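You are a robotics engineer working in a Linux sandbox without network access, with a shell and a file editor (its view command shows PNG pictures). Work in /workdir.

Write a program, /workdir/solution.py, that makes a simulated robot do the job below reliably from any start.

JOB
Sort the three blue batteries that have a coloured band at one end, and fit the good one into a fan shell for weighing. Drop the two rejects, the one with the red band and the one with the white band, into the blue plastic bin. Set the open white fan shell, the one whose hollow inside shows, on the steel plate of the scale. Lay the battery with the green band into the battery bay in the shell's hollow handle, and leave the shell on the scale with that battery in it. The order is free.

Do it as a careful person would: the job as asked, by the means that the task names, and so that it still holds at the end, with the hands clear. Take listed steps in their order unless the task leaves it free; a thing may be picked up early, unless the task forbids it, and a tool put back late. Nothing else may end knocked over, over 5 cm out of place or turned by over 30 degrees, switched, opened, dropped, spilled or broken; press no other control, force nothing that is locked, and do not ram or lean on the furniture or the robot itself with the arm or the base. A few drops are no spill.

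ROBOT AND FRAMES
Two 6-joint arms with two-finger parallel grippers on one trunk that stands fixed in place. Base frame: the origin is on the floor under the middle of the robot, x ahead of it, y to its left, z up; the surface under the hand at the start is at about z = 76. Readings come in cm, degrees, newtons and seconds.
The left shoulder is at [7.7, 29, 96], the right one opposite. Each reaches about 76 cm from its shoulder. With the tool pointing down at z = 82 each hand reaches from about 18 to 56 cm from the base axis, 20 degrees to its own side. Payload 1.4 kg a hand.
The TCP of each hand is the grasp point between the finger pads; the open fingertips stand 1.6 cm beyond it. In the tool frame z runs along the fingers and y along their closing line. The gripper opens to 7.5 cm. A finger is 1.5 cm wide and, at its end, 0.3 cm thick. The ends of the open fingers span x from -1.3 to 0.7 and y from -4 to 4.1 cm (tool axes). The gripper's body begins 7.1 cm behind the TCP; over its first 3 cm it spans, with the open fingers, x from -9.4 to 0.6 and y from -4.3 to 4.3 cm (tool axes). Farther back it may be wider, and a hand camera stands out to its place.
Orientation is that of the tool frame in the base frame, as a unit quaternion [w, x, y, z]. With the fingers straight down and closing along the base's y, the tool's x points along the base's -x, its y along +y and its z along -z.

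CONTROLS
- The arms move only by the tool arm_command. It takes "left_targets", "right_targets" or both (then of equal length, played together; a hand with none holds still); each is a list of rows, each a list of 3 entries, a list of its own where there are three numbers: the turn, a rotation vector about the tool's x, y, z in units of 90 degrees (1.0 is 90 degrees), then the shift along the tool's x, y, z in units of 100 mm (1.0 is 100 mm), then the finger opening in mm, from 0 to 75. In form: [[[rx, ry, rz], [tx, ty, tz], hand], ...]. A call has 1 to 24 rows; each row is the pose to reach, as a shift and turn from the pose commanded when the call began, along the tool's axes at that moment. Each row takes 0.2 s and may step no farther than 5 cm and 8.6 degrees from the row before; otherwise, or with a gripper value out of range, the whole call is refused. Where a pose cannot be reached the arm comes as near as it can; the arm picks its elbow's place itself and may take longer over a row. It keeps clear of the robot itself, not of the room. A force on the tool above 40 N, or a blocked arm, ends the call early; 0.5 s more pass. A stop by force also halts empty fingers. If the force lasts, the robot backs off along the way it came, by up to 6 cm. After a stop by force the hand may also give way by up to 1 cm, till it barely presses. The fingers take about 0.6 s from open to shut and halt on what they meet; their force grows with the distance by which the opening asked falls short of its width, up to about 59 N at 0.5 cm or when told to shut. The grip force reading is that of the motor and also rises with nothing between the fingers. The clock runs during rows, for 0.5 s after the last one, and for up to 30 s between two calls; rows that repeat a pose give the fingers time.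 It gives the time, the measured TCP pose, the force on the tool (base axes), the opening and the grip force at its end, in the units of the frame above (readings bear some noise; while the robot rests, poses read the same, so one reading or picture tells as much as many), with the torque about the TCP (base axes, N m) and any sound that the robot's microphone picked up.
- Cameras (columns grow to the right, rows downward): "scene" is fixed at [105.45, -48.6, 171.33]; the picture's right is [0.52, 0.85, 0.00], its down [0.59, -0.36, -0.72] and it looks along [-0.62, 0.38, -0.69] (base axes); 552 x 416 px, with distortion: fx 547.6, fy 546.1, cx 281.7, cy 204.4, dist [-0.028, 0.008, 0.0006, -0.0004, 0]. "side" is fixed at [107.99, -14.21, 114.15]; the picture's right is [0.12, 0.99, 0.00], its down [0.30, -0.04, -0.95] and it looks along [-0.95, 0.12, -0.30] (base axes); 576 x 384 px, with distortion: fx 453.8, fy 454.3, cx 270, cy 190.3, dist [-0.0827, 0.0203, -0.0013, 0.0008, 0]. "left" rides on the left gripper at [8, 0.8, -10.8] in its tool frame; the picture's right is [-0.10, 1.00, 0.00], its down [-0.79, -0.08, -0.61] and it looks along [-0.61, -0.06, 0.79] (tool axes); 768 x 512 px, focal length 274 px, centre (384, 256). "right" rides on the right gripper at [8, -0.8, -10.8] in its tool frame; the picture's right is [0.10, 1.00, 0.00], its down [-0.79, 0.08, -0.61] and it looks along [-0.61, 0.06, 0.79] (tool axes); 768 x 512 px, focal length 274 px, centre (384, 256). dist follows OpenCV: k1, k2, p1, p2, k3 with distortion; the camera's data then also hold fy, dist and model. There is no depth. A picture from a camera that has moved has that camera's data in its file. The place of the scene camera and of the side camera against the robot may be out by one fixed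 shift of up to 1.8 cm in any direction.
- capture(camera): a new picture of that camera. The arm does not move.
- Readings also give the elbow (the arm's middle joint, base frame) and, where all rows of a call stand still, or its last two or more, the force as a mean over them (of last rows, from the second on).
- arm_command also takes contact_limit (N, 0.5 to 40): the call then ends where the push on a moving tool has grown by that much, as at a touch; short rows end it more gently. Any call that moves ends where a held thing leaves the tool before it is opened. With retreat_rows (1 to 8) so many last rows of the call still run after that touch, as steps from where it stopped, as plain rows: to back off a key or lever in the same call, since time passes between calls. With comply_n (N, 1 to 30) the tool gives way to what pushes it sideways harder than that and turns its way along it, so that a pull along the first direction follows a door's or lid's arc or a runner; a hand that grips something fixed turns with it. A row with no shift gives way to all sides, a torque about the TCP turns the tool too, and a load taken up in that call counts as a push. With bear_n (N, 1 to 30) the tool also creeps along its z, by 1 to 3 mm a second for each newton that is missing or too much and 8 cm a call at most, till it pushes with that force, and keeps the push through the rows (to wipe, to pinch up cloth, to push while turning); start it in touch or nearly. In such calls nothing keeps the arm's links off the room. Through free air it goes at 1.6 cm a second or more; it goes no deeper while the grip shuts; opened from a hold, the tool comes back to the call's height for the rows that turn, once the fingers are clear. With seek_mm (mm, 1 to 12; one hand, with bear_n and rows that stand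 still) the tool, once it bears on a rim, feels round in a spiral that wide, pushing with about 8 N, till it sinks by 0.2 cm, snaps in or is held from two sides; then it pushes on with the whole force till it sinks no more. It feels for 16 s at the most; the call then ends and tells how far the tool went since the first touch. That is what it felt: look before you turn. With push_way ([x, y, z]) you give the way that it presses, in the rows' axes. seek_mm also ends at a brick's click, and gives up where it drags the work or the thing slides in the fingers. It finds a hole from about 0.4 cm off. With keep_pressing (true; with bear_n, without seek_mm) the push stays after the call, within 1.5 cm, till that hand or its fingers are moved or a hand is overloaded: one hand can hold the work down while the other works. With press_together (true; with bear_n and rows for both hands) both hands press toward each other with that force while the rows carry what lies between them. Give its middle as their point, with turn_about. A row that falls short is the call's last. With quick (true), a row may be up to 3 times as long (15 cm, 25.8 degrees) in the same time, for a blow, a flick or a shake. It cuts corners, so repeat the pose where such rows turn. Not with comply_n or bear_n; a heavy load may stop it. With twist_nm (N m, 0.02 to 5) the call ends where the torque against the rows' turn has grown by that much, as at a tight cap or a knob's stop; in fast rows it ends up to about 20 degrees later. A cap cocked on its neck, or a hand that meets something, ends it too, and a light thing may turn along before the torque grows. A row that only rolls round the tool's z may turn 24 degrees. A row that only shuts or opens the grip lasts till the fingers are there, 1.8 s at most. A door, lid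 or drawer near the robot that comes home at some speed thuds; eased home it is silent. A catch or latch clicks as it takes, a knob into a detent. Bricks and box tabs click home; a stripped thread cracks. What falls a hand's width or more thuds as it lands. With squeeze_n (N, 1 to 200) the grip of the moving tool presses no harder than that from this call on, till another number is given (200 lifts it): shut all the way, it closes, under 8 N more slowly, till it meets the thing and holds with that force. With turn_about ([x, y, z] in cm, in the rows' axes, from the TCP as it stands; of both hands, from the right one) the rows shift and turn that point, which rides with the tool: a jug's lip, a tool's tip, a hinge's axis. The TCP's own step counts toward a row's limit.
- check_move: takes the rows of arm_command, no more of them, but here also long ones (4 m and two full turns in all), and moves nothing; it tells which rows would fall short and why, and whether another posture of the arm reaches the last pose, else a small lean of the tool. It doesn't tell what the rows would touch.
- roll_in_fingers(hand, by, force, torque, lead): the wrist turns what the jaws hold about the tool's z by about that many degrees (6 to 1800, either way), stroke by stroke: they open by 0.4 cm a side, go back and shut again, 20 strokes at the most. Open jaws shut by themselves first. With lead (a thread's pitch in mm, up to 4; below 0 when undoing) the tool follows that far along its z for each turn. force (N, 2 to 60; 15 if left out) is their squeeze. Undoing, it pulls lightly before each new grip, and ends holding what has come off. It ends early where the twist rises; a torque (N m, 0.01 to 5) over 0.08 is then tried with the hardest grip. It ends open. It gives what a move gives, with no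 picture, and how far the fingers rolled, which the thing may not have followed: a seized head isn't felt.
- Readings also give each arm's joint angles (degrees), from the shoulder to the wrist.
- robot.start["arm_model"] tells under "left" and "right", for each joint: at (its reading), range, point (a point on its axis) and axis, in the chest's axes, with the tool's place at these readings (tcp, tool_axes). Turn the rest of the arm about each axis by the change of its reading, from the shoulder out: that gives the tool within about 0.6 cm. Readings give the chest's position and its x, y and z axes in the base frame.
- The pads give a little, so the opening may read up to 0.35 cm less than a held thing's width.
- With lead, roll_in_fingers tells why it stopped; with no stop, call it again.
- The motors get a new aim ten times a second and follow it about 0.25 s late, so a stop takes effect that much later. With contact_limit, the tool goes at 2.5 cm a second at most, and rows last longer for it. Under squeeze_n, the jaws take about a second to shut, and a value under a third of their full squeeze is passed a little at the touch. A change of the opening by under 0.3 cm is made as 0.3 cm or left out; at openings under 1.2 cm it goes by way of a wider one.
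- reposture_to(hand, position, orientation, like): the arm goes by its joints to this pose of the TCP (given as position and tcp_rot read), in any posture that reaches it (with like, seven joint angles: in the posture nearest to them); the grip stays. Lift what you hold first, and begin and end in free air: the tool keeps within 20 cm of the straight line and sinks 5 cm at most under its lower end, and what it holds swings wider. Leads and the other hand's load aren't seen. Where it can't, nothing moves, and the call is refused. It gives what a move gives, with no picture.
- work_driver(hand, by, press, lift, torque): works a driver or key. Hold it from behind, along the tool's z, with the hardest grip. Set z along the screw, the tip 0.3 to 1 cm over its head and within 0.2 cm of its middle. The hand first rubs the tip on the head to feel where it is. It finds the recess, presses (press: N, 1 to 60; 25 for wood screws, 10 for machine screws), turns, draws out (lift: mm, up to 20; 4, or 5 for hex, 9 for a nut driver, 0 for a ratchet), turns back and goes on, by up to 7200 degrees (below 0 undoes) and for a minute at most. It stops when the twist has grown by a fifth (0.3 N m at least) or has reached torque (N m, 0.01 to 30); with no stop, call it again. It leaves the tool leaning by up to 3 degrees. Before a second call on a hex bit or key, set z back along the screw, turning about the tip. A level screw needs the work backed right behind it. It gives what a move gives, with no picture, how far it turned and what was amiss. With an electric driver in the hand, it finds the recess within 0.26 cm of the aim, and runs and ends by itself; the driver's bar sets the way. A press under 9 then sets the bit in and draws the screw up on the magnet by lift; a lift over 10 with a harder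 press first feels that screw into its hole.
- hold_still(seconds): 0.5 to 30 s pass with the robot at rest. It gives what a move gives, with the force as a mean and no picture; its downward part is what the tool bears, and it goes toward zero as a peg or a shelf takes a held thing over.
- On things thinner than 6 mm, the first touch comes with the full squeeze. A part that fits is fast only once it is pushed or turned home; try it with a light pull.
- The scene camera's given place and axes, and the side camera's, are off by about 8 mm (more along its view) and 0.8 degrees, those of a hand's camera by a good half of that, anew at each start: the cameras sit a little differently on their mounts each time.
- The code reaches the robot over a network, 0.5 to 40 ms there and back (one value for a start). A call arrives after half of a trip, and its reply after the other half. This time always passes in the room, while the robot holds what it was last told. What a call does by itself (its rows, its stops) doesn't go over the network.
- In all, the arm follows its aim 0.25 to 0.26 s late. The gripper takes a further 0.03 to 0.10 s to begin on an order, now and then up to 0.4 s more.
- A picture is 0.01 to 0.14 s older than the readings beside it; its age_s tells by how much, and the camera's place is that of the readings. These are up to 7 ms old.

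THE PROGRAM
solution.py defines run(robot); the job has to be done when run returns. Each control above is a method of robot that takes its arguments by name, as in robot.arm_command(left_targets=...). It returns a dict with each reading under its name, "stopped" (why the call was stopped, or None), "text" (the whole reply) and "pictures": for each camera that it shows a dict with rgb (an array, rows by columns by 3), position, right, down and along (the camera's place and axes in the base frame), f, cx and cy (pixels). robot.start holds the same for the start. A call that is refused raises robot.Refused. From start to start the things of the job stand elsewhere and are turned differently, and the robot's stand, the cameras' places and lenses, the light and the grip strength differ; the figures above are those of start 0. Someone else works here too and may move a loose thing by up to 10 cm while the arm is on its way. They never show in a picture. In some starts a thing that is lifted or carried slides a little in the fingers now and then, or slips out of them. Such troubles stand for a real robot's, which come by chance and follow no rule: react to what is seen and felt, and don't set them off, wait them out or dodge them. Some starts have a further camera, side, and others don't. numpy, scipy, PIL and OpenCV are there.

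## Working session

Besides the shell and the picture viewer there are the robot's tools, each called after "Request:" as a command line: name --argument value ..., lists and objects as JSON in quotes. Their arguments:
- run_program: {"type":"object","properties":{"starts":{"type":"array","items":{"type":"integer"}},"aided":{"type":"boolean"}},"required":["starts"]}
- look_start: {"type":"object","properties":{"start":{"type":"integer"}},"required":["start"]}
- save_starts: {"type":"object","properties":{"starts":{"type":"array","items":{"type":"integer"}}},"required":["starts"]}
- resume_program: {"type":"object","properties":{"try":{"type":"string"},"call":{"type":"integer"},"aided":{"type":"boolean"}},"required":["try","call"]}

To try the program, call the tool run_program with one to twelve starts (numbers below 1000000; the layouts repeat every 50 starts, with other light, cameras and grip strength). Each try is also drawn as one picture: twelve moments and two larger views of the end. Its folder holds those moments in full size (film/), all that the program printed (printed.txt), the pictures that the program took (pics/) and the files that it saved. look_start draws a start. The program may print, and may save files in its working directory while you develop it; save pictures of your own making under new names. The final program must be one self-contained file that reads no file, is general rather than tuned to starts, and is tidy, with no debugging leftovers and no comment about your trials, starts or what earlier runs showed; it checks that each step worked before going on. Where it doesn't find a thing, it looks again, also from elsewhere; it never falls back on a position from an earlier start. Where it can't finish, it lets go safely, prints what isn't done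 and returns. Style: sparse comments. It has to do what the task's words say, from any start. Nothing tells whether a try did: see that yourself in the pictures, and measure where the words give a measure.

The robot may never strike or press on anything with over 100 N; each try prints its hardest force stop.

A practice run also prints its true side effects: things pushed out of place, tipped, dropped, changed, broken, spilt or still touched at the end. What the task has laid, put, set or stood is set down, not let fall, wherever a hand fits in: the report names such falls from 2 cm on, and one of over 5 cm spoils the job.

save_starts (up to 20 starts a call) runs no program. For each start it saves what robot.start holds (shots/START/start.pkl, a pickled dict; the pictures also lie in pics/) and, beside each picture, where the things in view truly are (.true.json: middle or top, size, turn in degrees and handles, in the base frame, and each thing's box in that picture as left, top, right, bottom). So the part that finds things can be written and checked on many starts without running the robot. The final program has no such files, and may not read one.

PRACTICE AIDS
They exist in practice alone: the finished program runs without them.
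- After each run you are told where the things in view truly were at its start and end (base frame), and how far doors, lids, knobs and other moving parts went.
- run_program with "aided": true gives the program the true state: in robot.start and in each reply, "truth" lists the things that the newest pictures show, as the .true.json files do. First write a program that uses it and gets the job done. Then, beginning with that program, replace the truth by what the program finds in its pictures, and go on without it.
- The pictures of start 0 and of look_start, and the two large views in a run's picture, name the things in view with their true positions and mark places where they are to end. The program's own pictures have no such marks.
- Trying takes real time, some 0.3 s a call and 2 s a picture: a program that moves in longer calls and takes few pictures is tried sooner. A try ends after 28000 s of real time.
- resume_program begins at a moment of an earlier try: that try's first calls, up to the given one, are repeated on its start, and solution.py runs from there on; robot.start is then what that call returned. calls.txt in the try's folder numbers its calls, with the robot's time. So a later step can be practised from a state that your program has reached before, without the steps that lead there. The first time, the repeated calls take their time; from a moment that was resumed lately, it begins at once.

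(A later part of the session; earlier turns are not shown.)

View /workdir/dev/ends037.png

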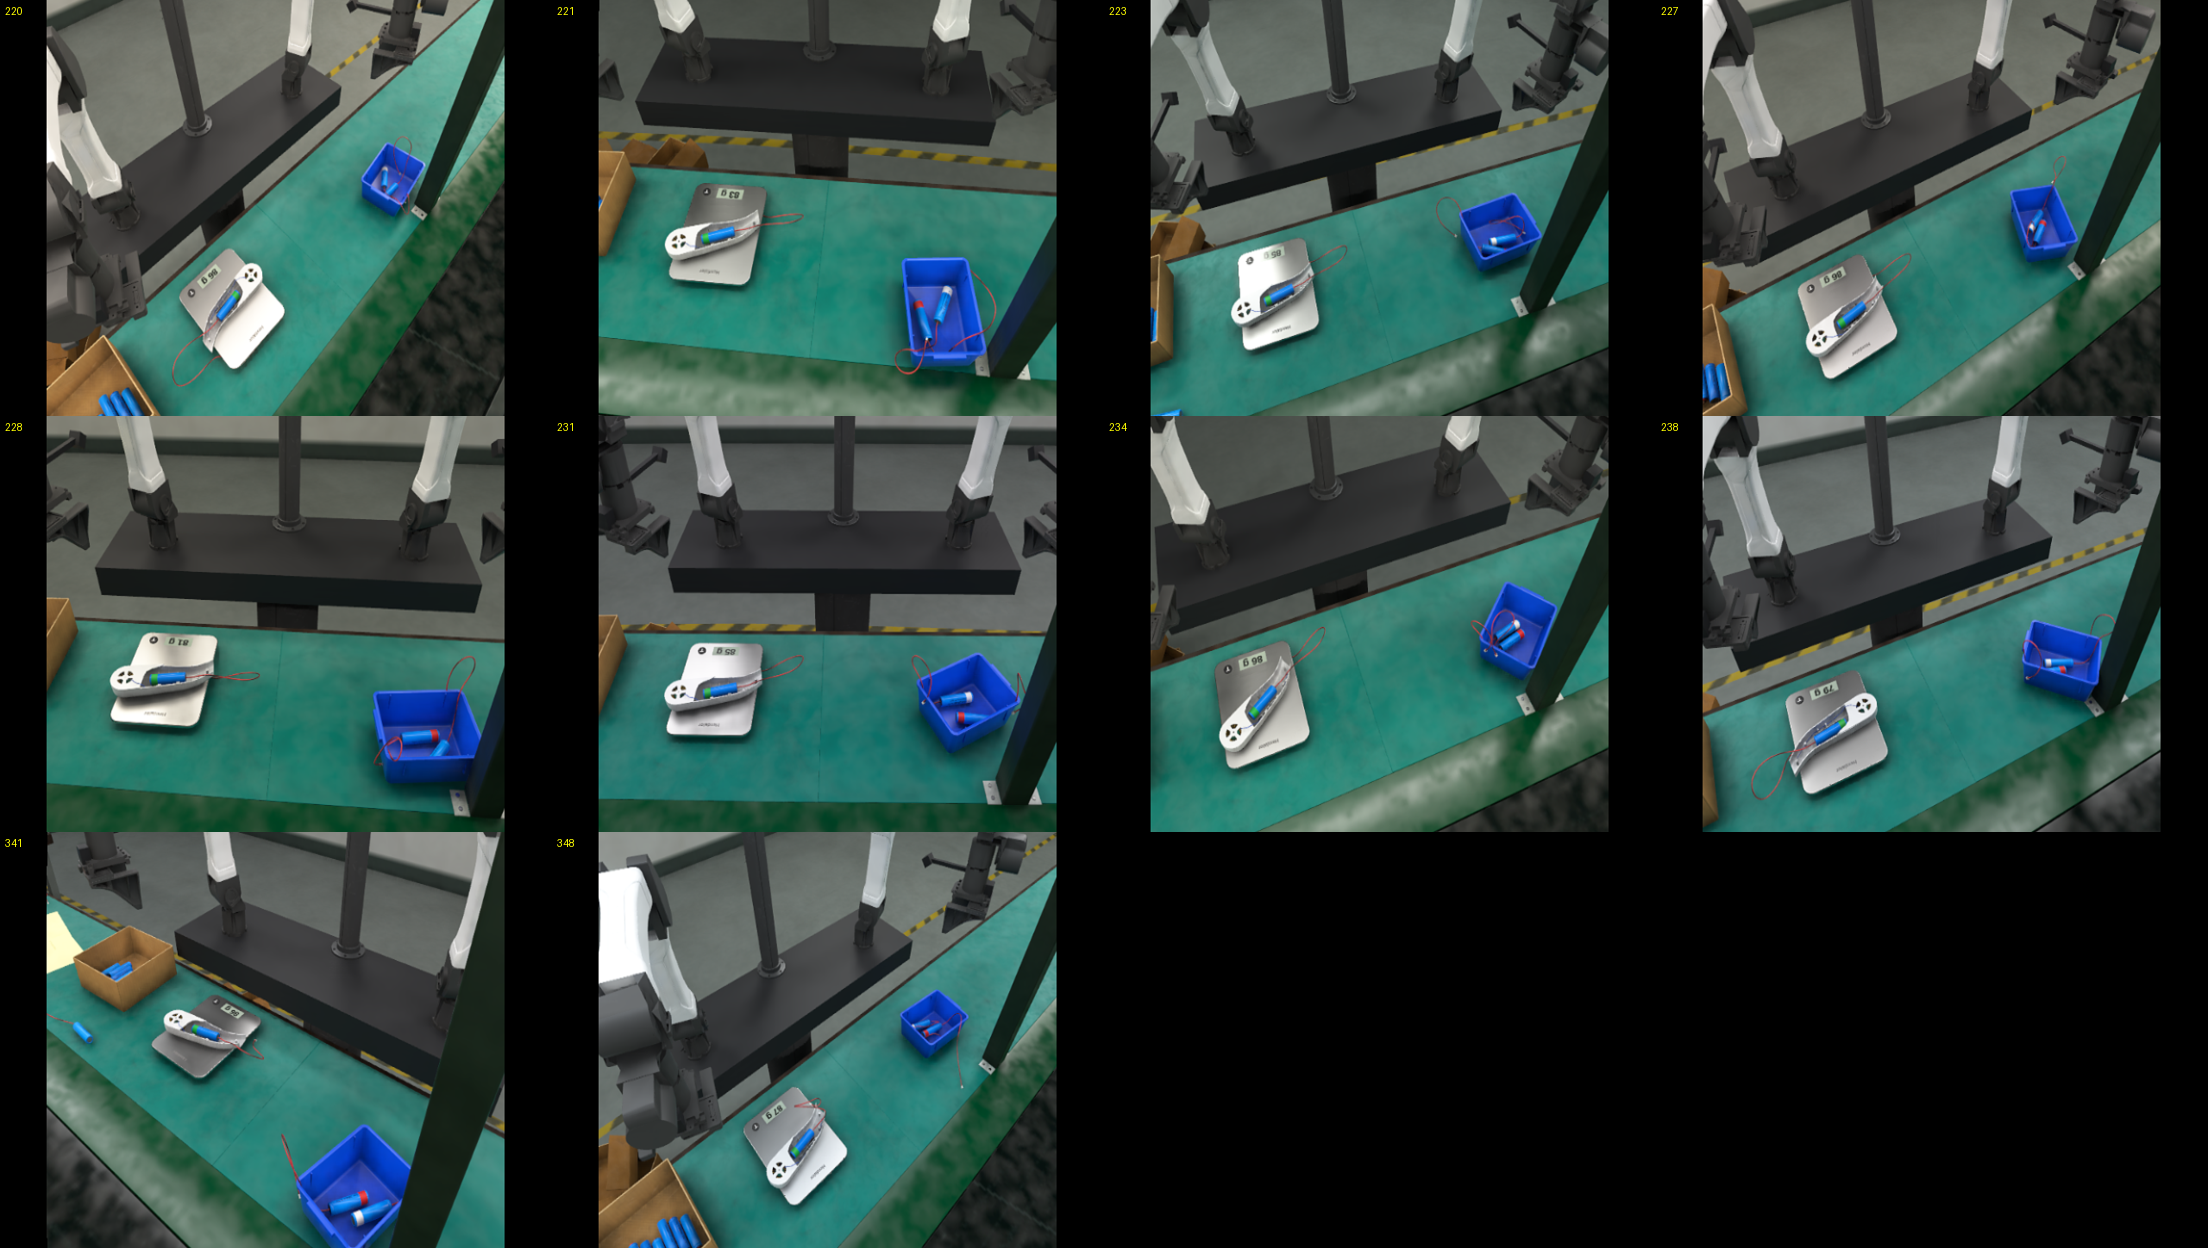

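```bash
cd /workdir && for s in 234 238; do echo "== $s"; grep hold_still runs/037_start$s/calls.txt; ls runs/037_start$s/pics | grep png | tr '\n' ' '; echo; done; echo; awk '$2>110 && $2<240' runs/037_start238/calls.txt | tr '\n' ';'; echo; awk '$2>105 && $2<240' runs/037_start234/calls.txt | tr '\n' ';'
```

```text
== 234
75 143.1 s hold_still
96 177.2 s hold_still
000_left.png 000_right.png 000_scene.png 000_side.png 004_left.png 007_left.png 009_left.png 012_left.png 017_left.png 020_left.png 035_left.png 038_left.png 041_left.png 044_left.png 047_left.png 051_left.png 054_left.png 058_left.png 073_left.png 077_right.png 080_right.png 083_right.png 088_right.png 096_scene.png 097_side.png 098_left.png 099_right.png 102_right.png 104_right.png 107_right.png 112_right.png 121_scene.png 122_side.png 123_left.png 124_right.png 126_right.png 129_right.png 132_right.png 136_right.png 138_right.png 152_right.png 154_right.png 156_right.png 159_right.png 164_right.png 165_scene.png 167_scene.png 169_scene.png 171_scene.png 173_scene.png 175_scene.png 177_scene.png 179_scene.png 181_scene.png 183_scene.png 185_scene.png 187_scene.png 189_scene.png 191_scene.png 193_scene.png 195_scene.png 197_scene.png 200_right.png 203_right.png 206_right.png 210_right.png 213_right.png 216_right.png 220_right.png 223_scene.png 224_side.png 225_left.png 226_right.png 
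== 238
65 168.5 s hold_still
83 201.6 s hold_still
000_left.png 000_right.png 000_scene.png 000_side.png 004_left.png 007_left.png 009_left.png 014_left.png 016_left.png 033_left.png 036_left.png 039_left.png 042_left.png 044_left.png 049_left.png 051_left.png 065_left.png 069_right.png 071_right.png 075_right.png 084_scene.png 085_side.png 086_left.png 087_right.png 090_right.png 092_right.png 095_right.png 104_scene.png 105_side.png 106_left.png 107_right.png 110_right.png 112_right.png 115_right.png 119_right.png 122_right.png 132_right.png 135_right.png 137_right.png 140_right.png 144_right.png 148_right.png 151_right.png 154_right.png 157_right.png 161_right.png 164_scene.png 165_side.png 166_left.png 167_right.png 

30 121.1 s arm_command;31 121.2 s capture;32 122.3 s arm_command;33 123.3 s arm_command;34 123.3 s capture;35 124.3 s arm_command;36 124.3 s capture;37 126.5 s arm_command;38 127.6 s arm_command;39 128.6 s arm_command;40 128.6 s capture;41 133.6 s arm_command;42 133.6 s capture;43 134.6 s arm_command;44 135.5 s arm_command;45 136.4 s arm_command;46 137.3 s arm_command;47 138.3 s arm_command;48 139.2 s arm_command;49 140.1 s arm_command;50 141.4 s arm_command;51 143.4 s arm_command;52 144.7 s arm_command;53 146.0 s arm_command;54 146.0 s capture;55 152.5 s arm_command;56 157.5 s arm_command;57 157.5 s capture;58 160.2 s arm_command;59 160.2 s capture;60 161.4 s arm_command;61 162.4 s arm_command;62 162.4 s capture;63 165.2 s arm_command;64 167.0 s arm_command;65 168.5 s hold_still;66 169.8 s arm_command;67 171.2 s arm_command;68 172.7 s arm_command;69 177.8 s arm_command;70 177.9 s capture;71 177.9 s capture;72 178.0 s capture;73 178.0 s capture;74 190.4 s arm_command;75 190.4 s capture;76 193.4 s arm_command;77 193.4 s capture;78 194.7 s arm_command;79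 195.6 s arm_command;80 195.6 s capture;81 198.4 s arm_command;82 200.1 s arm_command;83 201.6 s hold_still;84 202.9 s arm_command;85 204.4 s arm_command;86 206.0 s arm_command;87 210.7 s arm_command;88 210.7 s capture;89 210.8 s capture;90 210.8 s capture;91 210.9 s capture;92 222.4 s arm_command;93 222.4 s capture;94 225.4 s arm_command;95 225.4 s capture;96 226.6 s arm_command;97 227.7 s arm_command;98 227.7 s capture;99 230.5 s arm_command;100 231.6 s arm_command;101 232.9 s arm_command;102 232.9 s capture;103 238.3 s arm_command;104 238.3 s capture;105 239.3 s arm_command;
49 105.4 s arm_command;50 106.3 s arm_command;51 107.3 s arm_command;52 108.2 s arm_command;53 109.1 s arm_command;54 110.1 s arm_command;55 111.0 s arm_command;56 112.0 s arm_command;57 113.3 s arm_command;58 115.2 s arm_command;59 116.6 s arm_command;60 117.7 s arm_command;61 117.8 s capture;62 123.5 s arm_command;63 128.0 s arm_command;64 128.1 s capture;65 131.3 s arm_command;66 131.3 s capture;67 132.6 s arm_command;68 133.5 s arm_command;69 133.5 s capture;70 136.4 s arm_command;71 137.5 s arm_command;72 138.6 s arm_command;73 138.7 s capture;74 141.6 s arm_command;75 143.1 s hold_still;76 144.5 s arm_command;77 145.8 s arm_command;78 147.4 s arm_command;79 151.3 s arm_command;80 151.3 s capture;81 151.4 s capture;82 151.5 s capture;83 151.6 s capture;84 163.1 s arm_command;85 163.2 s capture;86 166.4 s arm_command;87 166.4 s capture;88 167.7 s arm_command;89 168.6 s arm_command;90 168.6 s capture;91 171.5 s arm_command;92 172.6 s arm_command;93 173.5 s arm_command;94 173.6 s capture;95 175.7 s arm_command;96 177.2 s hold_still;97 178.6 s arm_command;98 179.9 s arm_command;99 181.5 s arm_command;100 186.8 s arm_command;101 188.8 s arm_command;102 188.8 s capture;103 188.9 s capture;104 188.9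 s capture;105 189.0 s capture;106 198.5 s arm_command;107 198.5 s capture;108 201.9 s arm_command;109 201.9 s capture;110 203.1 s arm_command;111 204.1 s arm_command;112 204.1 s capture;113 207.0 s arm_command;114 208.2 s arm_command;115 209.3 s arm_command;116 209.3 s capture;117 211.8 s arm_command;118 211.8 s capture;119 212.8 s arm_command;120 213.8 s arm_command;121 214.7 s arm_command;122 215.7 s arm_command;123 216.6 s arm_command;124 217.6 s arm_command;125 218.5 s arm_command;126 219.4 s arm_command;127 221.2 s arm_command;128 223.0 s arm_command;129 224.5 s arm_command;130 224.5 s capture;131 228.2 s arm_command;132 228.3 s capture;133 230.9 s arm_command;134 230.9 s capture;135 232.5 s arm_command;136 233.4 s arm_command;137 233.4 s capture;138 235.7 s arm_command;139 236.8 s arm_command;140 237.7 s arm_command;141 237.8 s capture;142 237.9 s capture;143 239.1 s arm_command;144 239.1 s capture;
```

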